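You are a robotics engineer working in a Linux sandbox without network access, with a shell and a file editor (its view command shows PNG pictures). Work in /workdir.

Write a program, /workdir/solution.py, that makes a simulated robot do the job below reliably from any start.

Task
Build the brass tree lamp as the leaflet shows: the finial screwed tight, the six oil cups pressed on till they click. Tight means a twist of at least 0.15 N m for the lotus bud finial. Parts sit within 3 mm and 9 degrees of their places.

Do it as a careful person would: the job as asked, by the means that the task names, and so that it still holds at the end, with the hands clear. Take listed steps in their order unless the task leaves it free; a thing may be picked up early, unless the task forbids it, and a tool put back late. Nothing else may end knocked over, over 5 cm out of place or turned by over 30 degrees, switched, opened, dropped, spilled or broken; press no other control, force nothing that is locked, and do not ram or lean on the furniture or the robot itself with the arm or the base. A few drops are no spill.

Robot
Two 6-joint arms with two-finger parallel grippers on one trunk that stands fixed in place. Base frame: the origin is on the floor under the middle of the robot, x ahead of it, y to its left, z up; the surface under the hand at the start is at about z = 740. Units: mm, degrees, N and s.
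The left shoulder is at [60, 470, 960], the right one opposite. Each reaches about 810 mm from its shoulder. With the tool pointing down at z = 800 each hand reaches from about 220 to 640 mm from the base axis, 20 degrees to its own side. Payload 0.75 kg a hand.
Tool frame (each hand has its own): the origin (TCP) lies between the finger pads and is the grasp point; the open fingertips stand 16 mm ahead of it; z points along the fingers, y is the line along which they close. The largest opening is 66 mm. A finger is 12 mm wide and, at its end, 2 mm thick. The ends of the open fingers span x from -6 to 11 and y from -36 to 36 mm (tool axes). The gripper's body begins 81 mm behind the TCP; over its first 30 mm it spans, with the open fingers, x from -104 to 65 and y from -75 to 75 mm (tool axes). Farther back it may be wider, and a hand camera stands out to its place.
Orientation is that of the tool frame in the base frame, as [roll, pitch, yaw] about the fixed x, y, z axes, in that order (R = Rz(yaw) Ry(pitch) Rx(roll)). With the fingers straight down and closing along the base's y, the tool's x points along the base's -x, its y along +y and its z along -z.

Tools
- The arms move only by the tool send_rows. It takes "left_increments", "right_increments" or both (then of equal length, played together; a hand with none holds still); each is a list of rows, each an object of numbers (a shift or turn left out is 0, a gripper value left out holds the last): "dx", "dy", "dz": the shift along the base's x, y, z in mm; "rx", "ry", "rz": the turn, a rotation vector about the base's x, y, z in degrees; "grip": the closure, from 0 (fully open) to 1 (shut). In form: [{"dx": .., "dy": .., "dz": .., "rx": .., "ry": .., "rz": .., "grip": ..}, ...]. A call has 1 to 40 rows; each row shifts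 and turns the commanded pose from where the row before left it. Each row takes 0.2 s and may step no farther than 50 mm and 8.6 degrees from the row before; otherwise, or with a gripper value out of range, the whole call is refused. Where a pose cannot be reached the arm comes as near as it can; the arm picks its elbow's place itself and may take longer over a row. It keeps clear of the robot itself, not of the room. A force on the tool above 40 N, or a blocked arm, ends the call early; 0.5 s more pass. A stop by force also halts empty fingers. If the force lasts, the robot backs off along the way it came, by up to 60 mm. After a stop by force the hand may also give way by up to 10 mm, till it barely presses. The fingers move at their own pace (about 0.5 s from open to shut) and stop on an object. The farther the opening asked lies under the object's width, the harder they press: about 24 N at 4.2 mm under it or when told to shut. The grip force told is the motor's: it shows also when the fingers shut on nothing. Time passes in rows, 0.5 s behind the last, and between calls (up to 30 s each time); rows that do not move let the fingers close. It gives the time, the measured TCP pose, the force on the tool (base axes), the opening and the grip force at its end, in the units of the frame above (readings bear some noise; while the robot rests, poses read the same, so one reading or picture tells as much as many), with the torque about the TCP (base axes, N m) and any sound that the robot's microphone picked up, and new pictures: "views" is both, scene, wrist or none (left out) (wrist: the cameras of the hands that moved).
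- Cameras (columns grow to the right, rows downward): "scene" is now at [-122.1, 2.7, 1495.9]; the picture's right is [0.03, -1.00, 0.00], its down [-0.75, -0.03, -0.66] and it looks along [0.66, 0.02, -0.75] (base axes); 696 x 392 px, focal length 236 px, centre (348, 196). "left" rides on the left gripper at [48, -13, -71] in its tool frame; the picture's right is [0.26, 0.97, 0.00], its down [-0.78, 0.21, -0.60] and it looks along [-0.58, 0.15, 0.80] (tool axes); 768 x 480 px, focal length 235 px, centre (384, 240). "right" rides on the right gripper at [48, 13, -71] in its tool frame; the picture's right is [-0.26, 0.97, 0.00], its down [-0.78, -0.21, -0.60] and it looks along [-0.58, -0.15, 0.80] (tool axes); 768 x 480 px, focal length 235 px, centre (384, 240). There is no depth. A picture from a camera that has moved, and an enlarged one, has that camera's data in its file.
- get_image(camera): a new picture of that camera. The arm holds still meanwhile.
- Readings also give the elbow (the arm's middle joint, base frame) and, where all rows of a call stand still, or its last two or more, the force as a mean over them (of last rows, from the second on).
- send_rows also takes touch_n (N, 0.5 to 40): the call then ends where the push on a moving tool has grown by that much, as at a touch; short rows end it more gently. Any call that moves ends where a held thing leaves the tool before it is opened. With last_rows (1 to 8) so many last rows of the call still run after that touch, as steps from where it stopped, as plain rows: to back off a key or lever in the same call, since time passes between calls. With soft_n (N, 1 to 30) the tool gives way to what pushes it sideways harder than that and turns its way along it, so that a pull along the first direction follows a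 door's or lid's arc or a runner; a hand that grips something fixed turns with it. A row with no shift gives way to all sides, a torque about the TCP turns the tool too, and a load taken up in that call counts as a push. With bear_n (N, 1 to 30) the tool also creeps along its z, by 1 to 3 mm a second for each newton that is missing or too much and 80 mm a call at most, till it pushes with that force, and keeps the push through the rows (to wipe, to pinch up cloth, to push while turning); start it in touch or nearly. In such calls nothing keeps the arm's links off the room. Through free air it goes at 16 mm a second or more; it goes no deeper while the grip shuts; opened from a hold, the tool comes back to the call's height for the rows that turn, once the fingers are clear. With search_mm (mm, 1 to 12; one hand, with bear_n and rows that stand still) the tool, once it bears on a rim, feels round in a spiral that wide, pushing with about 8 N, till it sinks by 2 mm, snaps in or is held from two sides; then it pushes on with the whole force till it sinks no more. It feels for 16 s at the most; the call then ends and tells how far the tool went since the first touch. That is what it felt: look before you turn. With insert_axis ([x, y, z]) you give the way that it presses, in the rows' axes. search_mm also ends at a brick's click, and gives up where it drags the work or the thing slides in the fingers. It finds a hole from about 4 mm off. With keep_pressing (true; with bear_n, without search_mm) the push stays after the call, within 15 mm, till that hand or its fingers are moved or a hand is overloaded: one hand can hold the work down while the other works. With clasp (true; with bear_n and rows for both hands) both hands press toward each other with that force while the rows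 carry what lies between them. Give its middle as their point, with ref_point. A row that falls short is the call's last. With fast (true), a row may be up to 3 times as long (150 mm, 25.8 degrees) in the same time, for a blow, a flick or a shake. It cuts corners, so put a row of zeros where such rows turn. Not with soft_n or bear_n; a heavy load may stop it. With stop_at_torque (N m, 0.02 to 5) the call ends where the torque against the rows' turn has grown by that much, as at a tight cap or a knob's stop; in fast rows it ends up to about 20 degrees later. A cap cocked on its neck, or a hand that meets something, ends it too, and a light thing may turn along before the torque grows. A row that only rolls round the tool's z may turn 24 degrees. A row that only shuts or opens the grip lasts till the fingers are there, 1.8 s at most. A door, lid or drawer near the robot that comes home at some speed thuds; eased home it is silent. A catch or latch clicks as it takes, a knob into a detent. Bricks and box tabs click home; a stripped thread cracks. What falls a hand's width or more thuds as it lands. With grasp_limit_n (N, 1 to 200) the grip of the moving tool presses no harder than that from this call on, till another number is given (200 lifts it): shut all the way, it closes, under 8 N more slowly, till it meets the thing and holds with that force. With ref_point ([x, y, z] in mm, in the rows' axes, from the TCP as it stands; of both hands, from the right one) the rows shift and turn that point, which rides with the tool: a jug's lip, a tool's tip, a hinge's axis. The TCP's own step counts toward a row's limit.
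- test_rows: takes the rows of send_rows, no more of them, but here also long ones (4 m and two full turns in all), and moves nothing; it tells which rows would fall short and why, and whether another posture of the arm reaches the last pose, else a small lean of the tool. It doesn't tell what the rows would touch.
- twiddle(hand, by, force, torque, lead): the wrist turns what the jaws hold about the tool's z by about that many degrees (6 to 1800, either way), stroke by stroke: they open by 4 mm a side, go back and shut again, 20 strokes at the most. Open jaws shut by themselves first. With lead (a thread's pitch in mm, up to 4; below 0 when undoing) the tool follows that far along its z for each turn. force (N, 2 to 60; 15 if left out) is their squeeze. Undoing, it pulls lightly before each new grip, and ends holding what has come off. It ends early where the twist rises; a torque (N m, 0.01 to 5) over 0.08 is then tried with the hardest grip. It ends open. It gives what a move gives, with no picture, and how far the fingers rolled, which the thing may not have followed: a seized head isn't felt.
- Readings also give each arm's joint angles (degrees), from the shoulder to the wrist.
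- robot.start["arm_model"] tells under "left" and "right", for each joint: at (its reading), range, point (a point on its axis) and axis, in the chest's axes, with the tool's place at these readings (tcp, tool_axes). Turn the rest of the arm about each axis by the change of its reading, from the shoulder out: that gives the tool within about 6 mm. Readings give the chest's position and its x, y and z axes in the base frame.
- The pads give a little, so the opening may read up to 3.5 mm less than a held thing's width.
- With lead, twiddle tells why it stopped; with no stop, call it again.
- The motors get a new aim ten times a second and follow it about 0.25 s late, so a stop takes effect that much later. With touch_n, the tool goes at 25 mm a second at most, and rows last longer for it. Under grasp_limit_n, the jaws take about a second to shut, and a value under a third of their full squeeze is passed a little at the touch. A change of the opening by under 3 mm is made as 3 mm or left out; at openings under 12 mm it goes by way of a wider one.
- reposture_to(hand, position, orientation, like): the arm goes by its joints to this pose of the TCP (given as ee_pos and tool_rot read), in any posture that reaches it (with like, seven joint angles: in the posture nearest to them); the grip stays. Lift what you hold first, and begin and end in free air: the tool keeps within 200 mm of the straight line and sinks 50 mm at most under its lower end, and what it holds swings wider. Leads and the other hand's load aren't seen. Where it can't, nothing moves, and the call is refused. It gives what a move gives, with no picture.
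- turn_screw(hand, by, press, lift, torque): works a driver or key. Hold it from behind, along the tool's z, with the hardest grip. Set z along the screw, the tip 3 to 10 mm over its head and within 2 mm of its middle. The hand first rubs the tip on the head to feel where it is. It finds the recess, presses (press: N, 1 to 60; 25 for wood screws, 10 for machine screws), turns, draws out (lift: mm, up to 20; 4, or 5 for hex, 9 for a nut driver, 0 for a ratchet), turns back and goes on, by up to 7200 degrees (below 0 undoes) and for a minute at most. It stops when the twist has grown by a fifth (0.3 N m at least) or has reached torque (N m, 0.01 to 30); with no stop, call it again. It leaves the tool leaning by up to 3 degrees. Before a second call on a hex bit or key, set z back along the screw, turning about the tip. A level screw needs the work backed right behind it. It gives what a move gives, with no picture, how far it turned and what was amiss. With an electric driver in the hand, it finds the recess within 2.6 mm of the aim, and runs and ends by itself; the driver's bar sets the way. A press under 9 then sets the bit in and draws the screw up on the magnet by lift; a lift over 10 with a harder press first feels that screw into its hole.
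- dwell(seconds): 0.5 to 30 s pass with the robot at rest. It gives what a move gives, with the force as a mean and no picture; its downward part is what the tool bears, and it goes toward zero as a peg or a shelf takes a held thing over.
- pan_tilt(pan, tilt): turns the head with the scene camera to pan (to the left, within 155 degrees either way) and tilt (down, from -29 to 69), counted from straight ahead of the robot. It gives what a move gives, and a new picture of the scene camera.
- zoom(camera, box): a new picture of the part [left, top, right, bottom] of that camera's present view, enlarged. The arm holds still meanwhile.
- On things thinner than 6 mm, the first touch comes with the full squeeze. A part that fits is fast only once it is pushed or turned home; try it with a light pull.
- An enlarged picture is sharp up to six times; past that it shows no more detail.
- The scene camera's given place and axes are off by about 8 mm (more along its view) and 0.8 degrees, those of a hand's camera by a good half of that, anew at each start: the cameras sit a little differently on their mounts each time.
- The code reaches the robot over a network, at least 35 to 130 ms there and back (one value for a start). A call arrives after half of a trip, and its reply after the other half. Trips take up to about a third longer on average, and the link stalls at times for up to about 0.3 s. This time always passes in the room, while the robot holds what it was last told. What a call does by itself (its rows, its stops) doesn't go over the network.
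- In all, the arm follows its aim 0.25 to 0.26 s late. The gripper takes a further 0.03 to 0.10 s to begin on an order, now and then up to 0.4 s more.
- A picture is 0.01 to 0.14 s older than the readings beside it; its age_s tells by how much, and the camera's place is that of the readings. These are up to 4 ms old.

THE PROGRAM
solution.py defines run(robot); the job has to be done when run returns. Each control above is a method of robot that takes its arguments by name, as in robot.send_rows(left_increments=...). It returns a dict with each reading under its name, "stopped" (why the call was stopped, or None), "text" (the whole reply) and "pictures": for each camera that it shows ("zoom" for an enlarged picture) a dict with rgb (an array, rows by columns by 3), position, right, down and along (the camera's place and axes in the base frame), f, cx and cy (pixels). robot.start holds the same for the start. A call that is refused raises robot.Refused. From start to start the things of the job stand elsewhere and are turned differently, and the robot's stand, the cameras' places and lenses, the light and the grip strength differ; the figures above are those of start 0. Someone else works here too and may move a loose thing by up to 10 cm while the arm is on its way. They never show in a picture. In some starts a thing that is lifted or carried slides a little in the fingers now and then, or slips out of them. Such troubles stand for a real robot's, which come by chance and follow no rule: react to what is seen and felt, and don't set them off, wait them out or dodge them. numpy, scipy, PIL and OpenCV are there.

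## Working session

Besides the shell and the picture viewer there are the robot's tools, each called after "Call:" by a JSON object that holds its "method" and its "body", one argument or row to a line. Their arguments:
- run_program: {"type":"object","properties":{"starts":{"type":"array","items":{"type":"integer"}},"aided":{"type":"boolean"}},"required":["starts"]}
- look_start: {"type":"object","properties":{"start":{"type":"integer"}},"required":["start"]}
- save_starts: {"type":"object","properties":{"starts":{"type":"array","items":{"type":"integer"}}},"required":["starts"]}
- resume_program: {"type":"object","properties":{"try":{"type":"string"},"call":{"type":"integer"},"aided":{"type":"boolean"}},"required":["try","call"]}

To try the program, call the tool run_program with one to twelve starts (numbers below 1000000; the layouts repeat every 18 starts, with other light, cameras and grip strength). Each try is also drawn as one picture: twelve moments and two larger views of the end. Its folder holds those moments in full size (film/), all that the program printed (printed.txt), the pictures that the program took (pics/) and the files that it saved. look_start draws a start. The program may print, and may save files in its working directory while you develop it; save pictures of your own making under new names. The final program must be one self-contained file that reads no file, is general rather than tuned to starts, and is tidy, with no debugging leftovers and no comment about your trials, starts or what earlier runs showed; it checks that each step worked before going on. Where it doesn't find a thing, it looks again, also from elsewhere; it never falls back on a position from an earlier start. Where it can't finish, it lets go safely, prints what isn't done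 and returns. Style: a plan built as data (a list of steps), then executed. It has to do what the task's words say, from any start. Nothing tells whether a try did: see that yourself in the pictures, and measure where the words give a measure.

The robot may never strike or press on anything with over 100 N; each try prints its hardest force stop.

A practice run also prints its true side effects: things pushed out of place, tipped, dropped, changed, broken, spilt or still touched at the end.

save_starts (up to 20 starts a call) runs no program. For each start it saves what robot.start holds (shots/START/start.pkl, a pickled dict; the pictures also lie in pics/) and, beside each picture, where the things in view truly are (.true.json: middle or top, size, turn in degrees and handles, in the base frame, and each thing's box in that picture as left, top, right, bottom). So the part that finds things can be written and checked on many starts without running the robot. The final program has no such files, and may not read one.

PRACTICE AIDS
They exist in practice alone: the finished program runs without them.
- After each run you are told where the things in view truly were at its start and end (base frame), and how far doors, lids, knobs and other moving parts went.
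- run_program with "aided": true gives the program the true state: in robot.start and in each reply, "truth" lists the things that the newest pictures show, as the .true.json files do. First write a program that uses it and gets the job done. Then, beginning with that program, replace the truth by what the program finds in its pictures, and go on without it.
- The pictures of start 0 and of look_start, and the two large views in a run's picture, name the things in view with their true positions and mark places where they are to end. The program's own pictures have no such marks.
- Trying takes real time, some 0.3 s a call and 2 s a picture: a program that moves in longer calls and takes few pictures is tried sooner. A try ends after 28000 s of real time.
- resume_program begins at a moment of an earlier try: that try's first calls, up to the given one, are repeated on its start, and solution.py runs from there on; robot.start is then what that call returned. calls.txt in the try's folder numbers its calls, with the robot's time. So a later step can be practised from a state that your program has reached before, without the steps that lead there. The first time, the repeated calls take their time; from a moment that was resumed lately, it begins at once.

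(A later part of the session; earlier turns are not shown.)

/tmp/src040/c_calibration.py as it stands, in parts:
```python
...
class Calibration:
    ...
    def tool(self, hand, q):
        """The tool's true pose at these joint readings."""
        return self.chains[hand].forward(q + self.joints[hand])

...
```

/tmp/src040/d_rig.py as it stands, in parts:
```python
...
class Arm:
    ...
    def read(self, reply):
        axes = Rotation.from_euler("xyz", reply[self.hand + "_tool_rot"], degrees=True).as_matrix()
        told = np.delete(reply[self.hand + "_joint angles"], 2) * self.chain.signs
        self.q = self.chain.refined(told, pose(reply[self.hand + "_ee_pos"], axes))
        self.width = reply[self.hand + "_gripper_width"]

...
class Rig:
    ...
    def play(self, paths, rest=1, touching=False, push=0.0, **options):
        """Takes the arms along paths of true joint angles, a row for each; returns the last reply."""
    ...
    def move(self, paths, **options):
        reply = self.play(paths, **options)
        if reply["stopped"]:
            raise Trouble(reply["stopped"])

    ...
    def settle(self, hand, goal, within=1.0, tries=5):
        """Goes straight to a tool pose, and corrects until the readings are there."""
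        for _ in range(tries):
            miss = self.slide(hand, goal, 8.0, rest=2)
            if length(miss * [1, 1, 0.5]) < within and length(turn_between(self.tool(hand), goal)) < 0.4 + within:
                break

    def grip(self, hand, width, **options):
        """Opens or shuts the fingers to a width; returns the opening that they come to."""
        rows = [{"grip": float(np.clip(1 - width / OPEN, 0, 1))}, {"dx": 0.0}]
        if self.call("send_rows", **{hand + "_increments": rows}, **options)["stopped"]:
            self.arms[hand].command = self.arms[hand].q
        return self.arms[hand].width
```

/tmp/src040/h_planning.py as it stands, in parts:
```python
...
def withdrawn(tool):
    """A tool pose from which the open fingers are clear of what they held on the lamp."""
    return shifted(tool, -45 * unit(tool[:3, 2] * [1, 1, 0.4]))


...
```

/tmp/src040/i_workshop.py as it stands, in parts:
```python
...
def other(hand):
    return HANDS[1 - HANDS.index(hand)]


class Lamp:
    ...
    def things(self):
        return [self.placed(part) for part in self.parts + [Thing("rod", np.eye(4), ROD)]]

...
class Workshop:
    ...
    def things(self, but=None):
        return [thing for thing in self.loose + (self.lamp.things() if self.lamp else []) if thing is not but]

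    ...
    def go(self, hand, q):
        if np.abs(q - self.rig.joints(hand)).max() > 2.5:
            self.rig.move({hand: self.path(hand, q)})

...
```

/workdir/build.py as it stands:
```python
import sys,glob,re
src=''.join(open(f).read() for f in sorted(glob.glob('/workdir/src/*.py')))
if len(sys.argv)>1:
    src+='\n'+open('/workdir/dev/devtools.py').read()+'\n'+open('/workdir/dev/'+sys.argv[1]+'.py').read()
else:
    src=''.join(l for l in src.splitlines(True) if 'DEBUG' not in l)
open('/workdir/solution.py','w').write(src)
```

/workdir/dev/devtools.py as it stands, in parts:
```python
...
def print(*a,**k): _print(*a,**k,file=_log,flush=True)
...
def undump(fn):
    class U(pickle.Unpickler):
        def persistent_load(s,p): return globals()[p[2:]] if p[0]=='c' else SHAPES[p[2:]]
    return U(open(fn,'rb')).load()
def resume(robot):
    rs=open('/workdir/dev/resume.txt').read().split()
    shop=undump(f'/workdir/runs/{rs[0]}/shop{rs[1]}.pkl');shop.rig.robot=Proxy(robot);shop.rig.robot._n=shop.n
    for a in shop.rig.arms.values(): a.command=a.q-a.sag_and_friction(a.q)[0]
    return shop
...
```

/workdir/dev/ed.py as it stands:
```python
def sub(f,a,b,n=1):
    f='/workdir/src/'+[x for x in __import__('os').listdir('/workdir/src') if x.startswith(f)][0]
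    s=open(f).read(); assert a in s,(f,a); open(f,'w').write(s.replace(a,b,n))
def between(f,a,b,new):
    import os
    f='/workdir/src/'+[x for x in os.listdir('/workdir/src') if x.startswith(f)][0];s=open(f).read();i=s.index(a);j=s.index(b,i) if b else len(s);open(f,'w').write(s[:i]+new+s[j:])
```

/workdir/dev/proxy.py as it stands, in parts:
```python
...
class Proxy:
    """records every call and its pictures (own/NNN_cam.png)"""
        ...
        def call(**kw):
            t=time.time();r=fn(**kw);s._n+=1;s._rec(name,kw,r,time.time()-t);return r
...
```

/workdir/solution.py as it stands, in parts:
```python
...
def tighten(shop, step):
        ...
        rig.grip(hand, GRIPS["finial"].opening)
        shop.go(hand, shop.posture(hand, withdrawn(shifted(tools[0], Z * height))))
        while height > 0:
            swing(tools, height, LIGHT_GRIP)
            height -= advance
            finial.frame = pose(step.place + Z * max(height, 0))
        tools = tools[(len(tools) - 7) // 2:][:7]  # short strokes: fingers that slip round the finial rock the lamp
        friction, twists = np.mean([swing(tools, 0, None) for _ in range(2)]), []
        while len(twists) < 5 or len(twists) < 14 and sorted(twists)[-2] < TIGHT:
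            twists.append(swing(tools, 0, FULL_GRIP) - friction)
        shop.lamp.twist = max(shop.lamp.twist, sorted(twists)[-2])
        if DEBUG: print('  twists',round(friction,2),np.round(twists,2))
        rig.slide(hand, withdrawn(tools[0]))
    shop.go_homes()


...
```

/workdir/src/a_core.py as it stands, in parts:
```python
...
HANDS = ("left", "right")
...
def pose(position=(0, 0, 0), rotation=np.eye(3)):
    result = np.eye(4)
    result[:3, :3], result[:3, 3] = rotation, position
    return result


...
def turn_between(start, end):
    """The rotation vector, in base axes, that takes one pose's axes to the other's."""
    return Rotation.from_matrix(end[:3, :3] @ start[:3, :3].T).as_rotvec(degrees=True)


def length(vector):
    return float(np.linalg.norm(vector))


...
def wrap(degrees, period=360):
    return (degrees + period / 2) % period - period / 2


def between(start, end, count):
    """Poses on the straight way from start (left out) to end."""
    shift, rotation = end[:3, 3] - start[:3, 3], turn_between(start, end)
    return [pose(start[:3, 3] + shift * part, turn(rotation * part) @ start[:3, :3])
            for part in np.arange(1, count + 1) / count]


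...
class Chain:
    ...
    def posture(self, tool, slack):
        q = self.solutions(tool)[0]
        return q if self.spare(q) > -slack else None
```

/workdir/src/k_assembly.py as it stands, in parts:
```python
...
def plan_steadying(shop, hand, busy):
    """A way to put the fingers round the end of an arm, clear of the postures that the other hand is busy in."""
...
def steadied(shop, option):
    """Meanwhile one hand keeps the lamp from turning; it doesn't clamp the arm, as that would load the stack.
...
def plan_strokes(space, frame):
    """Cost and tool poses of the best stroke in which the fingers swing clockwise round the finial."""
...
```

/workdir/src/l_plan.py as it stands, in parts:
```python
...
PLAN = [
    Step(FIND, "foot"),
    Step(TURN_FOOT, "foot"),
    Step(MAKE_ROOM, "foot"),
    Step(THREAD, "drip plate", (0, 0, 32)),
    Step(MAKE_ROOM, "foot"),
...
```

View /workdir/runs/040_start901/film.png

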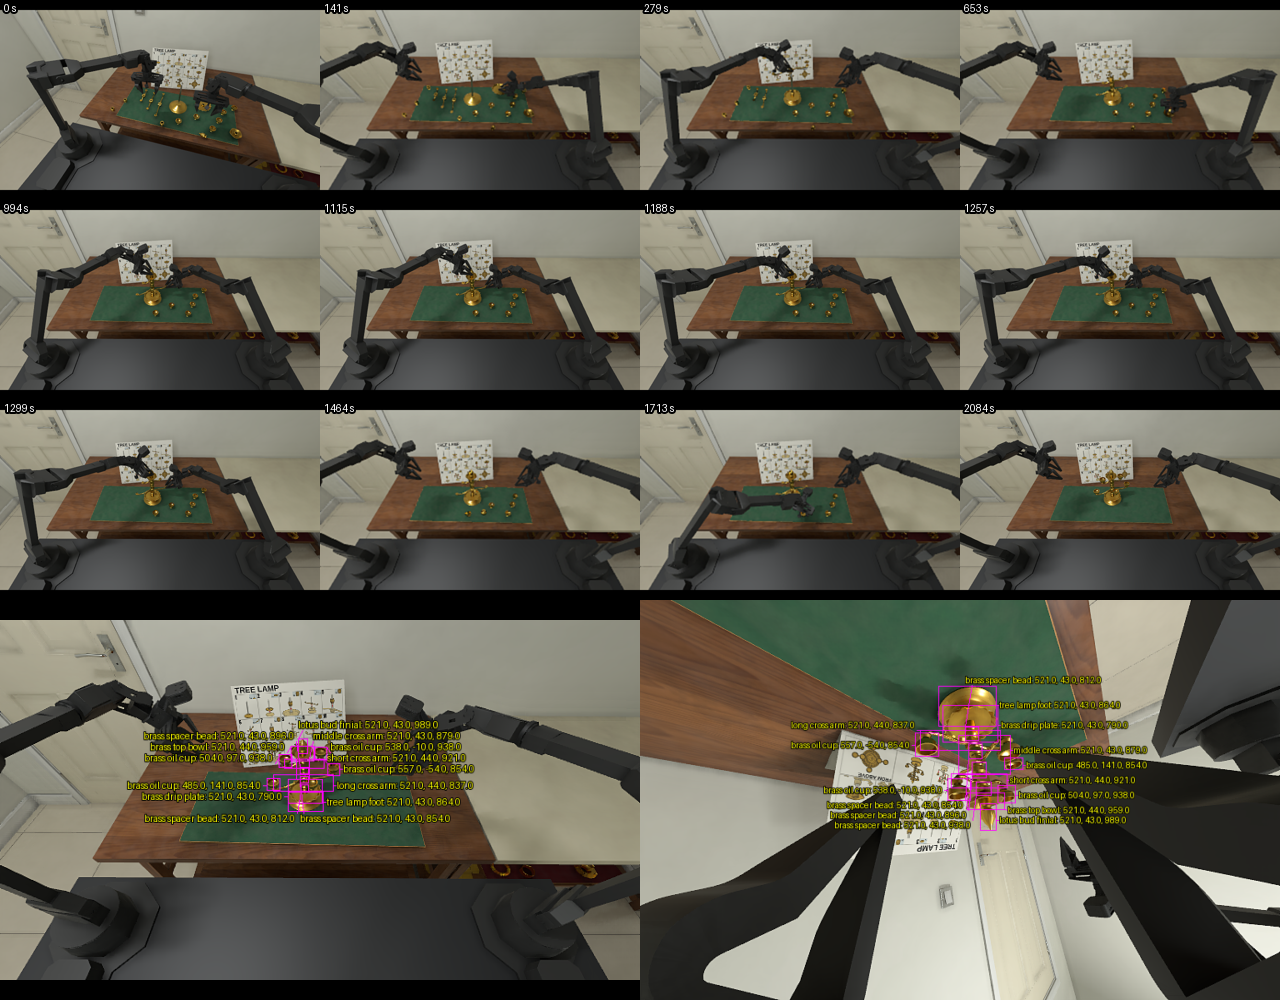

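```bash
cd /workdir; cat > dev/fy2.py <<'E'
import re,sys,numpy as np
for run in sys.argv[1:]:
    out=[];last=None;tot=0;gf=[];lt=[];marks=[]
    for l in open(f'/workdir/runs/{run}/log.txt'):
        if l.startswith('  truth [{'):
            y=[float(v) for v in re.findall(r"'yaw': (-?[\d.]+)",l)];ex=l.split('}]')[1].replace('np.float64','').replace('array','')
            f=ex.replace('(','').replace(')','').split(',')
            if len(y)<2: continue
            rel=y[1]-y[0];d=0 if last is None else -((rel-last+60+120)%360-180);last=rel;tot+=d
            k='F' if '200' in f[1] else 'n' if 'None' in f[1] else 'l'
            out.append((k,float(f[0]),d,tot,float(f[2]),float(f[3])))
    L=[o for o in out if o[0]=='l'];F=[o for o in out if o[0]=='F'];N=[o for o in out if o[0]=='n']
    print(run,'h0',L[0][1],'n',len(L),'light',round(L[-1][3]),'final',round(F[-1][3]),'grip',round(np.mean([o[4] for o in L]),1),round(np.mean([o[4] for o in F]),1),'lightT',[o[5] for o in L[-5:]],'N',[o[5] for o in N],'F',round(np.mean([o[5] for o in F[2:]]),2))
E
python3 dev/fy2.py 040_start{901,904,56,57,58,59,60,61,62,63} 039_start{42,43,47,48,50,51,52}; grep -m3 -A0 "^  truth \[{" runs/040_start61/log.txt | cut -c1-600
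```

```text
040_start901 h0 6.0 n 14 light 967 final 1074 grip 8.2 28.0 lightT [0.07, 0.09, 0.11, 0.14, 0.12] N [0.04, 0.01] F 0.18
040_start904 h0 6.0 n 14 light 965 final 1047 grip 8.5 33.0 lightT [0.09, 0.13, 0.13, 0.11, 0.15] N [0.03, 0.03] F 0.22
040_start56 h0 6.0 n 14 light 994 final 1092 grip 8.8 33.0 lightT [0.09, 0.08, 0.07, 0.11, 0.08] N [0.01, 0.02] F 0.3
040_start57 h0 6.0 n 14 light 965 final 1018 grip 8.6 30.0 lightT [0.06, 0.06, 0.08, 0.11, 0.1] N [0.0, 0.01] F 0.25
040_start58 h0 6.0 n 14 light 1002 final 1075 grip 8.5 32.8 lightT [0.05, 0.02, 0.11, 0.15, 0.18] N [0.02, 0.02] F 0.23
040_start59 h0 6.0 n 17 light 1015 final 1096 grip 8.3 28.9 lightT [0.11, 0.12, 0.13, 0.13, 0.11] N [0.07, 0.06] F 0.26
040_start60 h0 6.0 n 14 light 985 final 1034 grip 8.2 32.9 lightT [0.09, 0.06, 0.12, 0.12, 0.14] N [0.01, 0.03] F 0.26
040_start61 h0 6.0 n 14 light 998 final 1080 grip 8.4 28.0 lightT [0.06, 0.05, 0.02, 0.07, 0.14] N [0.03, 0.0] F 0.16
040_start62 h0 6.0 n 14 light 970 final 1067 grip 8.6 31.9 lightT [0.1, 0.07, 0.1, 0.1, 0.15] N [0.03, -0.01] F 0.2
040_start63 h0 6.0 n 14 light 977 final 1062 grip 8.4 32.9 lightT [0.07, 0.1, 0.03, 0.03, 0.08] N [0.04, 0.02] F 0.24
039_start42 h0 6.0 n 14 light 996 final 1025 grip 9.6 25.9 lightT [0.1, 0.09, 0.08, 0.09, 0.14] N [0.06, 0.05] F 0.24
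039_start43 h0 6.0 n 14 light 991 final 1074 grip 9.0 31.9 lightT [0.07, 0.02, 0.08, 0.11, 0.1] N [0.04, 0.06] F 0.24
039_start47 h0 6.0 n 14 light 980 final 1060 grip 8.6 32.9 lightT [0.08, 0.1, 0.09, 0.14, 0.1] N [0.0, 0.09] F 0.25
039_start48 h0 6.0 n 14 light 978 final 1063 grip 8.1 27.9 lightT [0.11, 0.09, 0.11, 0.1, 0.16] N [0.08, 0.05] F 0.25
039_start50 h0 6.0 n 14 light 987 final 1075 grip 8.6 29.5 lightT [0.08, 0.07, 0.07, 0.07, 0.11] N [0.04, 0.06] F 0.15
039_start51 h0 6.0 n 17 light 981 final 1092 grip 8.6 29.2 lightT [0.05, 0.11, 0.08, 0.08, 0.09] N [0.03, 0.07] F 0.23
039_start52 h0 6.0 n 14 light 974 final 1051 grip 8.3 28.8 lightT [0.11, 0.06, 0.05, 0.11, 0.11] N [0.02, 0.05] F 0.23
  truth [{'centre': [376.0, 115.0, 864.0], 'yaw': 108.0, 'tilt': 0}, {'centre': [376.0, 115.0, 996.0], 'yaw': 116.0, 'tilt': 0}] (np.float64(6.0), 10, 8.6, 0.08, array([-0.4, -2.6,  6.6]), None, None, [array([ 1.6,  1.6, -2. ])])
--
  truth [{'centre': [376.0, 116.0, 864.0], 'yaw': 108.0, 'tilt': 0}, {'centre': [376.0, 116.0, 993.0], 'yaw': -175.0, 'tilt': 0}] (np.float64(3.2), 10, 8.8, 0.07, array([-0.2, -0.9,  3.1]), None, None, [array([-1.4, -0.2,  1.1])])
--
  truth [{'centre': [376.0, 116.0, 864.0], 'yaw': 108.0, 'tilt': 0}, {'centre': [376.0, 116.0, 992.0], 'yaw': 96.0, 'tilt': 0}] (np.float64(3.0), 10, 8.7, 0.06, array([-0.1, -0.5,  2.4]), None, None, [array([ 0.3,  0.5, -0.5])])
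```

```bash
cd /workdir; grep "^  truth \[{" runs/040_start61/log.txt | tail -16 | sed 's/.*}\]//; s/np.float64//g; s/array//g' | cut -c1-200
```

```text
 (0, None, 0.1, 0.03, ([0.7, 1.7, 0.6]), None, None, [([-0.8, -0.2, -2. ])])
 (0, None, 0.0, 0.0, ([ 1.1,  0.1, -1.9]), None, None, [([0.2, 0.7, 1.6])])
 (0, 200, 27.9, 0.18, ([-0.5, -0. , -0.4]), None, None, [([ 0.2, -0.8, -1.2])])
 (0, 200, 27.7, 0.11, ([-0.2, -1.3, -0.7]), None, None, [([-0.1,  0.9,  1.3])])
 (0, 200, 27.8, 0.17, ([-0.6,  0.1, -0.9]), None, None, [([-1.4, -0.4, -0.4])])
 (0, 200, 28.7, 0.21, ([-0. , -0.9, -1. ]), None, None, [([1.3, 1.8, 1.9])])
 (0, 200, 27.8, 0.12, ([-0.2, -2.2,  1.9]), None, None, [([-3.2,  0.6, -0.8])])
 (0, 200, 28.0, 0.06, ([-0.1, -1.1,  0.5]), None, None, [([-1.4,  2.8,  2.6])])
 (0, 200, 28.1, 0.08, ([-0.3,  0.3,  0.2]), None, None, [([0.5, 0.6, 0.2])])
 (0, 200, 27.6, 0.19, ([ 1.1, -3.4,  1.5]), None, None, [([ 1.5, -1.8, -1. ])])
 (0, 200, 28.2, 0.18, ([ 0.2, -2. ,  1.3]), None, None, [([ 0.8, -0.6, -0.7])])
 (0, 200, 28.3, 0.14, ([ 0.1, -0.9, -0.3]), None, None, [([ 0.8,  0.3, -0.8])])
 (0, 200, 28.1, 0.22, ([ 0. , -1. , -0.3]), None, None, [([-0.1, -0.3,  1.6])])
 (0, 200, 27.9, 0.18, ([-0.1, -0.5, -0.2]), None, None, [([0.5, 0.2, 1.6])])
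 (0, 200, 28.5, 0.18, ([ 0.1, -0.8, -0.5]), None, None, [([ 0.2,  0.1, -0.1])])
 (0, 200, 27.9, 0.21, ([ 0.1, -0.3, -0.8]), None, None, [([0.7, 1. , 2.9])])
```

```bash
cd /workdir; grep "^STEP 1[456] " runs/040_start{57,61,901,60}/log.txt; cat dev/proxy.py; cat > dev/exp8.py <<'E'
def run(robot):
    rs=open('/workdir/dev/resume.txt').read().split()
    shop=undump(f'/workdir/runs/{rs[0]}/shop{rs[1]}.pkl');shop.rig.robot=Proxy(robot);shop.rig.robot._n=shop.n;shop.mishap=False
    rig,step=shop.rig,PLAN[14]
    def rel():
        T=rig.call('get_image',camera='scene')['truth'];y={k:[t['yaw'] for t in T if k in t['name']] for k in('finial','foot')}
        return (y['finial'][0]-y['foot'][0],y['foot'][0]) if y['finial'] and y['foot'] else (np.nan,np.nan)
    spaces,plans=shop.spaces([t for t in shop.things() if t.kind!='finial']),[]
    for hand in HANDS:
        cost,tools=plan_strokes(spaces[hand],shop.lamp.frame@pose(step.place))
        if cost<np.inf:
            s=plan_steadying(shop,other(hand),[shop.posture(hand,t) for t in (tools[0],tools[len(tools)//2],tools[-1])]);plans.append((cost+min(s.cost,30)/3,hand,tools,s))
    _,hand,tools,s=min(plans,key=lambda p:p[0]);r0=rel()[0];tools=tools[(len(tools)-7)//2:][:7]
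    fine=[tools[0]]+[t for a,b in zip(tools,tools[1:]) for t in between(a,b,3)]
    def st(stay,ts,stop,squeeze=200):
        rig.settle(hand,ts[0],1.0,3)
        if squeeze: rig.grip(hand,0,grasp_limit_n=squeeze)
        r=rig.play({hand:[shop.posture(hand,t) for t in ts[1:]]},touching=True,rest=2,**({'stop_at_torque':stop} if stop else {}))
        went=length(turn_between(ts[0],rig.tool(hand)));a=rel()
        rig.grip(hand,43,grasp_limit_n=200);b=rel()
        _print('stop',stop,'sq',squeeze,'went',round(went),'T',r[hand+'_ft_torque'][2],'past',wrap(r0-a[0]),wrap(r0-b[0]),'foot',b[1],(r['stopped'] or '')[:90])
        k=np.argmin([length(turn_between(rig.tool(hand),t)) for t in ts]);rig.move({hand:[shop.posture(hand,t) for t in ts[k::-1][::2]+[ts[0]]],**stay})
        return r['stopped']
    with steadied(shop,s) as stay:
        rig.grip(hand,43);shop.go(hand,shop.posture(hand,withdrawn(tools[0])))
        st(stay,fine,0.05,None);st(stay,fine,0.1,None)
        for T in (0.1,0.15,0.2): st(stay,fine,T)
        for _ in range(3): st(stay,tools[::-1],None)
        for T in (0.05,0.1,0.15,0.2,0.25,0.3):
            for _ in range(3):
                if st(stay,fine,T): break
        for _ in range(4): st(stay,tools,None)
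E
python3 build.py exp8; echo "040_start57 15" > dev/resume.txt
```

```text
runs/040_start57/log.txt:STEP 14 screw the finial tight at (0, 0, 218) call 510 cpu 110
runs/040_start57/log.txt:STEP 15 set a cup on its peg at (0, -79.5, 134) call 717 cpu 116
runs/040_start57/log.txt:STEP 16 press the cup till it clicks at (0, -79.5, 134) call 764 cpu 120
runs/040_start61/log.txt:STEP 14 screw the finial tight at (0, 0, 218) call 518 cpu 118
runs/040_start61/log.txt:STEP 15 set a cup on its peg at (0, -79.5, 134) call 790 cpu 125
runs/040_start61/log.txt:STEP 16 press the cup till it clicks at (0, -79.5, 134) call 837 cpu 132
runs/040_start901/log.txt:STEP 14 screw the finial tight at (0, 0, 218) call 619 cpu 106
runs/040_start901/log.txt:STEP 15 set a cup on its peg at (0, -79.5, 134) call 895 cpu 114
runs/040_start901/log.txt:STEP 16 press the cup till it clicks at (0, -79.5, 134) call 1056 cpu 137
runs/040_start60/log.txt:STEP 14 screw the finial tight at (0, 0, 218) call 604 cpu 113
runs/040_start60/log.txt:STEP 15 set a cup on its peg at (0, -79.5, 134) call 823 cpu 119
runs/040_start60/log.txt:STEP 16 press the cup till it clicks at (0, -79.5, 134) call 871 cpu 125
import pickle, time, cv2, os, numpy as np
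class Proxy:
    """records every call and its pictures (own/NNN_cam.png)"""
    def __init__(s,robot):
        s._r=robot;s.start=robot.start;s.Refused=robot.Refused;s._f=open('log.pkl','wb');s._n=0;os.makedirs('own',exist_ok=True);s._rec('start',{},robot.start,0)
    def _rec(s,name,kw,r,dt):
        r=dict(r);pics=r.get('pictures') or {};r['pictures']={}
        for c,p in pics.items():
            fn='own/%04d_%s.png'%(s._n,c);cv2.imwrite(fn,np.ascontiguousarray(p['rgb'][...,::-1]),[cv2.IMWRITE_PNG_COMPRESSION,1]);r['pictures'][c]=dict(p,rgb=fn)
        pickle.dump(dict(n=s._n,name=name,kw=kw,r=r,dt=dt),s._f);s._f.flush()
    def note(s,name,**kw): pickle.dump(dict(n=s._n,name=name,note=kw),s._f);s._f.flush()
    def __getattr__(s,name):
        fn=getattr(s._r,name)
        def call(**kw):
            t=time.time();r=fn(**kw);s._n+=1;s._rec(name,kw,r,time.time()-t);return r
        return call
def load(run,rgb=True):
    import glob
    d=sorted(glob.glob(f'/workdir/runs/{run}')+glob.glob(f'/workdir/runs/{run}_*'))[0];L=[]
    with open(d+'/log.pkl','rb') as f:
        while True:
            try: L.append(pickle.load(f))
            except (EOFError,pickle.UnpicklingError): break
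    nums=iter(sorted({f[:3] for f in os.listdir(d+'/pics')})) if os.path.isdir(d+'/pics') else None
    for e in L:
        pics=e.get('r',{}).get('pictures',{})
        if pics and not os.path.isdir(d+'/own'): k=next(nums)
        for p in pics.values():
            p['file']=d+'/'+p['rgb'] if p['rgb'].startswith('own') else d+'/pics/'+k+p['rgb'][3:]
            if rgb: p['rgb']=cv2.imread(p['file'])[...,::-1].copy()
    return L
```

Call:
{"method": "resume_program", "body": {
  "try": "040_start57",
  "call": 717,
  "aided": true
}}

```text
start 57: the program ran to its end; ended at 1404 s after 184 calls; force stops 0; side effects: none; picture: runs/041_start57/film.png
truly, at the start (base frame, mm): tree lamp foot middle [460.0, 28.0, 864.0], turned -91.0 degrees; brass drip plate middle [516.0, -144.0, 758.0], turned -91.0 degrees; brass spacer bead middle [349.0, 454.0, 752.0], turned -5.0 degrees; long cross arm middle [442.0, 158.0, 761.0], turned -1.0 degrees; brass spacer bead middle [423.0, 388.0, 762.0], turned 170.0 degrees; middle cross arm middle [459.0, 228.0, 761.0], turned -1.0 degrees; brass spacer bead middle [579.0, 345.0, 762.0], turned -32.0 degrees; short cross arm middle [495.0, 297.0, 761.0], turned -1.0 degrees; brass spacer bead middle [277.0, 310.0, 762.0], turned -83.0 degrees; brass top bowl middle [530.0, -305.0, 757.0], turned 99.0 degrees; lotus bud finial middle [311.0, -316.0, 762.0], turned 174.0 degrees; brass oil cup middle [342.0, 92.0, 762.0], turned -18.0 degrees; brass oil cup middle [368.0, -253.0, 762.0], turned -13.0 degrees; brass oil cup middle [320.0, -46.0, 762.0], turned 123.0 degrees; brass oil cup middle [316.0, 211.0, 762.0], turned 150.0 degrees; brass oil cup middle [418.0, -100.0, 762.0], turned 102.0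 degrees
truly, at the end (base frame, mm): tree lamp foot middle [458.0, 27.0, 864.0], turned -92.0 degrees; brass drip plate middle [458.0, 27.0, 790.0], turned -176.0 degrees; brass spacer bead middle [458.0, 27.0, 938.0], turned 154.0 degrees; long cross arm middle [458.0, 27.0, 837.0], turned -93.0 degrees; brass spacer bead middle [458.0, 26.0, 896.0], turned 0.0 degrees; middle cross arm middle [458.0, 27.0, 879.0], turned -2.0 degrees; brass spacer bead middle [458.0, 27.0, 854.0], turned -33.0 degrees; short cross arm middle [458.0, 27.0, 921.0], turned 86.0 degrees; brass spacer bead middle [458.0, 27.0, 812.0], turned 73.0 degrees; brass top bowl middle [458.0, 27.0, 959.0], turned -170.0 degrees; lotus bud finial middle [458.0, 27.0, 990.0], turned 111.0 degrees; brass oil cup middle [342.0, 92.0, 762.0], turned -18.0 degrees; brass oil cup middle [368.0, -253.0, 762.0], turned -13.0 degrees; brass oil cup middle [320.0, -47.0, 762.0], turned 123.0 degrees; brass oil cup middle [316.0, 210.0, 762.0], turned 150.0 degrees; brass oil cup middle [418.0, -100.0, 762.0], turned 102.0 degrees
stop 0.05 sq None went 45 T 0.01 past 0.0 0.0 foot -91.0 
stop 0.1 sq None went 45 T 0.02 past 0.0 0.0 foot -91.0 
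stop 0.1 sq 200 went 12 T -0.14 past 0.0 0.0 foot -91.0 stopped in row 7 (left hand): the torque grew by the amount asked; the commanded pose is n
stop 0.15 sq 200 went 3 T -0.21 past 0.0 0.0 foot -90.0 stopped in row 3 (left hand): the torque grew by the amount asked; the commanded pose is n
stop 0.2 sq 200 went 16 T 0.0 past 0.0 0.0 foot -90.0 stopped in row 8 (left hand): the torque grew by the amount asked; the commanded pose is n
stop None sq 200 went 45 T -0.14 past -32.0 -33.0 foot -90.0 
stop None sq 200 went 45 T -0.06 past -78.0 -78.0 foot -90.0 
stop None sq 200 went 46 T -0.05 past -124.0 -124.0 foot -90.0 
stop 0.05 sq 200 went 45 T 0.09 past -81.0 -81.0 foot -90.0 
stop 0.05 sq 200 went 17 T -0.14 past -64.0 -64.0 foot -90.0 stopped in row 9 (left hand): the torque grew by the amount asked; the commanded pose is n
stop 0.1 sq 200 went 4 T -0.08 past -59.0 -59.0 foot -90.0 stopped in row 3 (left hand): the torque grew by the amount asked; the commanded pose is n
stop 0.15 sq 200 went 33 T -0.05 past -27.0 -27.0 foot -92.0 stopped in row 15 (left hand): the torque grew by the amount asked; the commanded pose is 
stop 0.2 sq 200 went 14 T -0.18 past -27.0 -27.0 foot -92.0 stopped in row 7 (left hand): the torque grew by the amount asked; the commanded pose is n
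stop 0.25 sq 200 went 45 T 0.21 past -12.0 -11.0 foot -92.0 
stop 0.25 sq 200 went 16 T -0.05 past -1.0 -1.0 foot -92.0 stopped in row 9 (left hand): the torque grew by the amount asked; the commanded pose is n
stop 0.3 sq 200 went 44 T 0.18 past 11.0 11.0 foot -92.0 
stop 0.3 sq 200 went 45 T 0.21 past 12.0 12.0 foot -92.0 
stop 0.3 sq 200 went 10 T -0.08 past 13.0 13.0 foot -92.0 stopped in row 5 (left hand): the torque grew by the amount asked; the commanded pose is n
stop None sq 200 went 45 T 0.12 past 17.0 17.0 foot -92.0 
stop None sq 200 went 45 T 0.13 past 17.0 17.0 foot -92.0 
stop None sq 200 went 45 T 0.15 past 20.0 20.0 foot -92.0 
stop None sq 200 went 45 T 0.14 past 20.0 20.0 foot -92.0
```

```bash
cd /workdir; : > dev/resume.txt; for s in 901 904; do echo == $s; awk '/^STEP 15/,0' runs/040_start$s/log.txt | grep "closely\|rival\|relay\|^Trouble\|flipped\|gripped\|^STEP.*set" | sed 's/array//g; s/np.float64//g' | cut -c1-250 | grep -v "closely cup .* [0-3]\.[0-9] 0\.[789]" | head -48; done
```

```text
== 901
STEP 15 set a cup on its peg at (0, -79.5, 134) call 895 cpu 114
   gripped 36.9 [-0.03 -0.61 -0.11]
   closely cup ['left', 'right'] [370.   39.3 763.6] [-0.6 -1.  -0.8] 68.4 0.78 [242.] 1834
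   closely cup ['left', 'right'] [369.9  39.2 763.5] [-0.1 -0.1 -0.1] 68.9 0.77 [242.] 1892
   gripped 36.9 [ 0.37 -0.86  0.25]
  flipped [('cup', ([ 601., -338.,  762.]), 1), ('cup', ([ 543., -263.,  761.]), 0), ('cup', ([ 466., -233.,  763.]), 0), ('cup', ([456., -88., 763.]), 0), ('cup', ([ 391., -192.,  764.]), 0), ('cup', ([405., -36., 765.]), 71)]
   gripped 35.6 [-0.56  1.33 -0.29]
   closely cup ['left', 'right', 'scene'] [389.7  69.1 763.5] [ 3.7 -1.  -0.9] 68.8 0.79 [344.] 2635
   closely cup ['left', 'right', 'scene'] [389.7  69.2 763.9] [0.  0.  0.4] 69.6 0.8 [310.] 2524
   gripped 36.9 [ 0.35 -0.85 -0.41]
  flipped [('cup', ([ 543., -263.,  761.]), 0), ('cup', ([ 466., -233.,  763.]), 0), ('cup', ([456., -88., 763.]), 0), ('cup', ([ 391., -192.,  764.]), 0), ('cup', ([405., -36., 765.]), 71), ('cup', ([508., 348., 764.]), 74)]
   gripped 36.6 [ 0.14  0.47 -0.17]
STEP 17 set a cup on its peg at (55.5, 0, 176) call 1070 cpu 138
   closely cup ['left', 'right'] [408.  -37.8 763.4] [ 2.8 -1.8 -1.2] 70.2 0.25 [235.] 600
   rival cup 179 0.9 1821
Trouble (set a cup on its peg at (55.5, 0, 176)): what was taken for a cup looks different from close by
    look_closely(shop, thing)
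  File "solution.py", line 1786, in look_closely
   closely cup ['left', 'right'] [510.9 347.6 763.3] [ 3.3 -0.1 -1.1] 73.1 0.26 [211.] 348
   rival cup 179 0.87 1269
Trouble (set a cup on its peg at (55.5, 0, 176)): what was taken for a cup looks different from close by
    look_closely(shop, thing)
  File "solution.py", line 1786, in look_closely
  relay cup [407. -36. 764.] right 14.7 [ 460. -125.  771.] 110 180
   closely cup ['left', 'right', 'scene'] [407.7 -33.7 764.3] [0.4 2.6 0.3] 179.0 0.9 [330.] 2219
   closely cup ['left', 'right', 'scene'] [407.7 -33.7 764.4] [-0.  -0.   0.1] 179.1 0.9 [303.] 2034
   gripped 37.2 [-0.72 -0.55 -0.55]
  relay cup [ 448. -124.  764.] right 3.9 [385. -35. 763.] 0 0
   closely cup ['left', 'right', 'scene'] [ 449.3 -123.8  764.1] [ 1.8  0.6 -0.3] 68.9 0.84 [347.] 1963
   closely cup ['left', 'right', 'scene'] [ 449.1 -123.8  764.1] [-0.2 -0.  -0. ] 68.9 0.83 [317.] 1729
   gripped 36.9 [-0.16 -0.01 -0.35]
   gripped 36.9 [0.35 0.18 0.52]
STEP 19 set a cup on its peg at (-55.5, 0, 176) call 1230 cpu 166
   gripped 35.6 [ 0.81 -0.84 -0.75]
STEP 21 set a cup on its peg at (0, 79.5, 134) call 1285 cpu 172
   gripped 35.6 [-1.17  0.82  0.15]
STEP 23 set a cup on its peg at (103.5, 0, 92) call 1351 cpu 185
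  relay cup [511. 348. 763.] left 14.0 [430. 205. 771.] 110 180
   closely cup ['left', 'right', 'scene'] [510.6 348.  763.8] [-0.1  0.4  0.8] 179.4 0.85 [342.] 1907
   closely cup ['left', 'right', 'scene'] [510.4 348.2 764.1] [-0.2  0.2  0.4] 179.5 0.86 [340.] 1827
   gripped 36.9 [ 0.06  0.68 -0.06]
   closely cup ['left', 'right', 'scene'] [418.9 205.8 764. ] [ 0.5 -0.4 -0.4] 68.8 0.88 [348.] 1947
   closely cup ['left', 'right', 'scene'] [418.8 205.8 763.8] [-0.  -0.1 -0.2] 68.5 0.87 [318.] 1603
   gripped 36.9 [-0.23  0.03 -0.82]
STEP 25 set a cup on its peg at (-103.5, 0, 92) call 1437 cpu 200
   gripped 36.9 [ 0.02 -0.31 -0.15]
== 904
STEP 15 set a cup on its peg at (0, -79.5, 134) call 726 cpu 108
   gripped 36.9 [ 0.2  -0.02  0.28]
   closely cup ['left', 'right', 'scene'] [ 416.3 -171.8  764.1] [ 0.2 -2.7 -0.3] 67.8 0.85 [294.] 2231
   closely cup ['left', 'right', 'scene'] [ 416.5 -172.1  763.9] [ 0.2 -0.3 -0.2] 68.1 0.85 [279.] 2221
   gripped 36.9 [0.03 0.91 0.72]
  flipped [('cup', ([ 628., -309.,  755.]), 69), ('cup', ([371.,  61., 764.]), 0), ('cup', ([296.,  41., 762.]), 7), ('cup', ([ 346., -101.,  763.]), 0), ('cup', ([362., -23., 765.]), 66), ('cup', ([ 355., -266.,  765.]), 70)]
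   gripped 36.9 [ 0.07 -0.35  0.32]
   closely cup ['left'] [ 322.4 -110.4  766. ] [-2.5 -1.1  1.6] 69.4 0.79 [122.] 790
   closely cup ['left'] [ 321.9 -109.5  767.3] [-0.5  0.9  1.4] 68.0 0.85 [120.] 870
   gripped 36.9 [ 0.63 -0.49 -0.19]
  flipped [('cup', ([ 628., -309.,  755.]), 69), ('cup', ([371.,  61., 764.]), 0), ('cup', ([296.,  41., 762.]), 7), ('cup', ([362., -23., 765.]), 66), ('cup', ([ 355., -266.,  765.]), 70), ('cup', ([506., 331., 764.]), 74)]
   closely cup ['left', 'right', 'scene'] [364.5 -19.9 764.1] [ 2.2  3.  -0.5] 65.3 0.34 [313.] 551
   rival cup 0 0.83 2830
Trouble (set a cup on its peg at (0, -79.5, 134)): what was taken for a cup looks different from close by
    look_closely(shop, thing)
  File "solution.py", line 1786, in look_closely
   closely cup ['right'] [370.2  60.8 762.1] [-0.6  0.1 -0.8] 0.1 0.68 [77.] 378
   gripped 36.9 [ 0.13 -1.3  -0.29]
STEP 17 set a cup on its peg at (55.5, 0, 176) call 924 cpu 142
   gripped 35.9 [ 1.09  1.47 -0.87]
STEP 19 set a cup on its peg at (-55.5, 0, 176) call 978 cpu 150
   gripped 36.4 [0.84 0.18 0.97]
STEP 21 set a cup on its peg at (0, 79.5, 134) call 1038 cpu 160
   closely cup ['left', 'right'] [509.1 331.4 762.5] [ 2.9  0.5 -1.9] 71.4 0.36 [219.] 473
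   rival cup 178 0.88 1241
Trouble (set a cup on its peg at (0, 79.5, 134)): what was taken for a cup looks different from close by
    look_closely(shop, thing)
  File "solution.py", line 1786, in look_closely
   closely cup ['left', 'right'] [ 358.8 -267.7  764.2] [ 3.8 -1.7 -0.3] 65.7 0.33 [163.] 424
   rival cup 179 0.9 1014
Trouble (set a cup on its peg at (0, 79.5, 134)): what was taken for a cup looks different from close by
    look_closely(shop, thing)
  File "solution.py", line 1786, in look_closely
   closely cup ['left', 'right', 'scene'] [ 627.8 -309.2  755.7] [-0.5  0.1  1.1] 68.1 0.88 [268.] 1581
   closely cup ['left', 'right', 'scene'] [ 627.7 -309.2  755.7] [-0.   0.1 -0. ] 67.1 0.87 [251.] 1628
   gripped 36.9 [ 1.18 -1.14 -0.11]
STEP 23 set a cup on its peg at (103.5, 0, 92) call 1131 cpu 193
  relay cup [509. 332. 763.] left 13.9 [475. 205. 771.] 110 180
   closely cup ['left', 'right', 'scene'] [509.5 332.  763.3] [1.  0.1 0.5] 179.2 0.88 [298.] 1828
   closely cup ['left', 'right', 'scene'] [509.8 331.8 763.2] [ 0.3 -0.2 -0.1] 179.1 0.87 [293.] 1779
   gripped 36.4 [-0.36 -0.56 -0.16]
   closely cup ['left', 'right', 'scene'] [464.6 199.  764.3] [ 0.6 -0.6 -0.2] 68.1 0.87 [289.] 1745
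   closely cup ['left', 'right'] [464.4 198.8 764.6] [-0.2 -0.2  0.3] 66.8 0.82 [174.] 1034
   gripped 36.9 [ 0.84 -0.36  0.24]
STEP 25 set a cup on its peg at (-103.5, 0, 92) call 1217 cpu 208
  relay cup [ 358. -267.  765.] right 12.7 [ 475. -215.  771.] 110 180
   closely cup ['left', 'right', 'scene'] [ 357.7 -266.8  764.7] [0.2 0.3 0.1] 179.4 0.88 [269.] 1661
   closely cup ['left', 'right', 'scene'] [ 357.9 -266.9  764.7] [ 0.2 -0.1 -0.1] 178.5 0.88 [257.] 1708
```

```bash
cd /workdir; grep -B6 -A14 "^Trouble.*top bowl" runs/040_start901/log.txt | grep -v "slide\|File\|\^\^" | cut -c1-200; echo; grep -B3 -A14 "^Trouble" runs/040_start63/log.txt | grep "closely\|rival\|Trouble (\|choose\|relay" | cut -c1-170; echo;  grep -B3 -A24 "^Trouble" runs/040_start62/log.txt | grep "closely\|rival\|Trouble (\|relay" | cut -c1-170
```

```text
  choose top bowl [370. -64. 757.] {'l-35': (np.float64(2.5), np.float64(3.6), 0), 'l-30': (np.float64(2.4), np.float64(4.1), 0), 'l30': (np.float64(1.6), np.float64(3.3), 0), 'l35': (np.float64(1.7),
   closely top bowl ['left', 'right'] [370.4 -66.1 756.3] [ 0.3 -1.6 -0.7] 0.0 0.43 [218.] 3174
   rival top bowl 1 0.89 5014
Trouble (put the top bowl on the rod at (0, 0, 202)): what was taken for a top bowl looks different from close by
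Traceback (most recent call last):
<run_path>.Trouble: what was taken for a top bowl looks different from close by
   lamp [529.47  42.18 749.37] 112.5 3 0 [202.] [275.] [-0.3 -0.1  0.1  0.  -0.   0.   0.1 -0.1 -0.4  0.  -0.3  0.4]
   lamp [529.41  42.16 749.42] 112.5 3 0 [205.] [273.] [-0.1 -0.   0.   0.  -0.   0.   0.2 -0.1 -0.4  0.1 -0.2  0.4]
   arms [112.7, -157.3, 111.7] [169. 176. 170.] [214. 243. 239.] [ 0.  -0.1 -0.1 -0.  -0.  -0.  -0.2 -0.1 -0.4 -0.1  0.1 -0.  -0.1  0.2 -0.3 -0.1 -0.   0.  -0.  -0.6 -0.7 -0.4 -0.4  0.6]
   placed top bowl 0.18 [358.] [ 0.   0.4 -0.4  0.   0.2  0.8]
   bare 1.0 score 0.08

  choose bead [345. 203. 762.] {'l50': (np.float64(2.4), np.float64(1.6), 14), 'l60': (np.float64(2.3), np.float64(1.8), 14), 'l70': (np.float64(7.7), np.float64(1.7), 14
   closely bead ['left', 'scene'] [344.8 203.1 762.2] [0. 0. 0.] 0.0 0.0 [198.] 0
Trouble (put the bead on the rod at (0, 0, 134)): the bead is not where it was
    look_closely(shop, thing)
  File "solution.py", line 1789, in look_closely
   closely bead ['left', 'right', 'scene'] [324.9 108.8 761.9] [ 0.3 -0.4 -0.7] 91.9 0.59 [245.] 889
   rival bead 0 0.74 1211
Trouble (put the bead on the rod at (0, 0, 134)): what was taken for a bead looks different from close by
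    look_closely(shop, thing)
  File "solution.py", line 1786, in look_closely

Trouble (set a cup on its peg at (0, -79.5, 134)): stopped in row 6 (right hand): the held thing left the tool; the commanded pose is now the measured one
   closely cup ['left', 'right'] [ 342.5 -118.   764. ] [-0.1  1.5  1.9] 0.1 0.84 [182.] 1943
   closely cup ['right'] [ 342.6 -118.2  763.7] [ 0.1 -0.2 -0.3] 0.0 0.75 [94.] 619
Trouble (set a cup on its peg at (55.5, 0, 176)): stopped in row 19 (right hand): the held thing left the tool; the commanded pose is now the measured one
  relay cup [ 358. -178.  765.] right 3.1 [325. -80. 763.] 0 0
   closely cup ['left', 'right', 'scene'] [ 358.2 -177.9  765. ] [0. 0. 0.] 0.0 0.0 [338.] 0
Trouble (set a cup on its peg at (55.5, 0, 176)): the cup is not where it was
    look_closely(shop, thing)
  File "solution.py", line 1789, in look_closely
   closely cup ['left', 'right'] [ 404.  -120.1  763.8] [-1.9 -0.4  1. ] 0.0 0.85 [223.] 2336
   closely cup ['left', 'right'] [ 405.  -120.2  763. ] [ 1.  -0.1 -0.8] 0.1 0.8 [206.] 1801
```

```bash
cd /workdir/dev; python3 - <<'E'
from ed import *
sub('k','while len(twists) < 5 or len(twists) < 14','while len(twists) < 8 or len(twists) < 14')
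E
cd ..; python3 build.py; cat > dev/lint.py <<'E'
import ast,re,builtins,symtable
src=open('/workdir/solution.py').read();tree=ast.parse(src)
print(len(src.splitlines()),'lines; long:',[(i+1,len(l)) for i,l in enumerate(src.splitlines()) if len(l)>120])
names=[n.id for n in ast.walk(tree) if isinstance(n,ast.Name) and isinstance(n.ctx,ast.Load)]+[n.attr for n in ast.walk(tree) if isinstance(n,ast.Attribute) and isinstance(n.ctx,ast.Load)]
top=set()
for n in ast.walk(tree):
    if isinstance(n,(ast.FunctionDef,ast.ClassDef)):
        top.add(n.name)
        if n.name not in names and not n.name.startswith('__'): print('unused def',n.name)
    if isinstance(n,ast.Attribute) and isinstance(n.ctx,ast.Store) and n.attr not in names: print('unused attr',n.attr,n.lineno)
    if isinstance(n,ast.FunctionDef):
        loads={m.id for m in ast.walk(n) if isinstance(m,ast.Name) and isinstance(m.ctx,ast.Load)}
        for m in ast.walk(n):
            if isinstance(m,ast.Name) and isinstance(m.ctx,ast.Store) and m.id not in loads and m.id!='_': print('unused local',n.name,m.id)
        for a in n.args.args:
            if a.arg not in loads and a.arg not in('self','step'): print('unused arg',n.name,a.arg)
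for n in tree.body:
    if isinstance(n,ast.Assign):
        for m in ast.walk(n.targets[0]):
            if isinstance(m,ast.Name):
                top.add(m.id)
                if m.id not in names: print('unused const',m.id)
    if isinstance(n,(ast.Import,ast.ImportFrom)):
        for a in n.names:
            top.add(a.asname or a.name)
            if (a.asname or a.name) not in names: print('unused import',a.name)
def walk(t):
    for s in t.get_symbols():
        if s.is_global() and s.is_referenced() and s.get_name() not in top and not hasattr(builtins,s.get_name()): print('undefined',s.get_name(),t.get_name())
    for c in t.get_children(): walk(c)
walk(symtable.symtable(src,'s','exec'))
print([l for l in src.splitlines() if re.search(r'DEBUG|open\(|pickle|truth|TODO|print\(',l)])
print('blank runs',len(re.findall(r'\n\n\n\n',src)))
E
python3 dev/lint.py; grep -n "#" solution.py | grep -v "# -----" | cut -c1-170 | sed 's/.*#/#/'
```

```text
2541 lines; long: [(578, 121), (1094, 121), (1688, 121), (1838, 123), (1845, 121), (1849, 129), (1956, 121), (2043, 122), (2128, 122), (2238, 125), (2239, 137), (2406, 121)]
unused def run
undefined profile top
undefined kind top
undefined reach top
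['            print("While clearing up:", trouble)', '                print(f"Trouble ({step}): {trouble}")', '            print("Not done:", "; ".join(map(str, PLAN[index:])))', '    print("The lamp is built.")']
blank runs 0
# the others come where nothing is left to fit or choose
# A pose is a 4 x 4 matrix; lengths are in mm and angles in degrees.
# The joints read a little off and the cameras sit a little off their mounts. Both are found by
# laying the hand cameras' pictures of the table over those of the scene camera.
# mm a pixel, pixels a patch, pixels searched, what is compared
# degrees for each N m of weight on a joint
# degrees that a joint trails its command
# at these loads (N m) the shoulder lifts by so many degrees a row
# the middle between the finger pads, in the tool's frame
# Every shape is a set of convex pieces. A part's z runs up the lamp's axis from its underside.
# a dish and its peg
# z, x from and to, inner and outer face beyond half the opening
# how far off its believed place the rod is sought
# how much of the table lies before the mat
# gaps wider than this are not told apart
# table, stand
# where a part is held, its width there, the fingers' opening
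# how far from a part the hand stops to look
# how far a step that is under way may eat into the margins that its plan kept
# how far above the rod or a peg a part stops to be lined up
# short of the hub's tubes
# poses of the left tool as x, y, z, azimuth, lean; the right one mirrors them
# ---- moving about
# ---- looking
# by how much a plan may cost more than the best seating before a change of grasp is thought of
# tilts of a cup: beyond which it stands on its rim; from which it falls on its side
# it has fallen on its side, and is to be looked for anew
# to be looked for anew
# it would hide some of the lamp
# the fingers' opening round the dish of an arm that they keep from turning
# N m: the twist that two strokes are to reach, and the least that will do
# short strokes: fingers that slip round the finial rock the lamp
# the lean at which the fingers' edges lie level; a point of them
```

```bash
cd /workdir; awk 'length>120 {print NR": "$0}' solution.py
```

```text
578:         marks = np.concatenate([row + np.arange(1, int(size) + 2) / (int(size) + 1) for row, size in enumerate(longest)])
1094:     white = (np.abs(red) < 0.14) & (blue > -0.3) & (colours[..., 1] > 0.9 * np.median(colours[mat.inset(points) > 0, 1]))
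1688:                   others + [Thing("rod", lamp.frame, Shape(ROD.pieces[:1]))] * int(lamp.bare_from < 100), reaches, marks)
1838:     reach = np.max([np.linalg.norm((spots - shop.rig.arms[hand].chain.shoulder)[:, :2], axis=1) for hand in hands], axis=0)
1845:         merit = np.minimum(room, 60) + np.minimum(mat.inset(spots), 80) / 6 - np.maximum(np.abs(reach - 480) - 60, 0) / 4
1849:         if all(yaw != other_yaw or length(spot - other_spot) > (50 if len(yaws) > 1 else 25) for other_yaw, other_spot in given):
1956:             pulls.append((30 / min(room) + 90 / room[-1] + far / 100 + abs(swing) / 60, len(pulls), side, move, way[-1]))
2043:     fit = shop.fit_lamp(views, (4, 2.5, 1.5, 1.0), shop.rod_marks(views, hiding=[held]), [(held, load_doubt(shop, hand))])
2128:                for arm in shop.lamp.arms() for side in (1, -1) for cost, tool in dish_grasps(shop.lamp.placed(arm), side))
2238:     others = [thing for thing in shop.things() if thing.shape.distances(apply(inverse(thing.frame), [peg.middle])).min() > 6]
2239:     fit = Fit([(peg, doubt([leeway] * 3, [0.01] * 3)), (held, load_doubt(shop, hand))], views, others, (4, 2.5, 1.5, 1, 1), least=BACKED)
2406:         later = [other_thing for other_thing in shop.loose if other_thing.kind not in (part.kind for part in lamp.parts)]
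```

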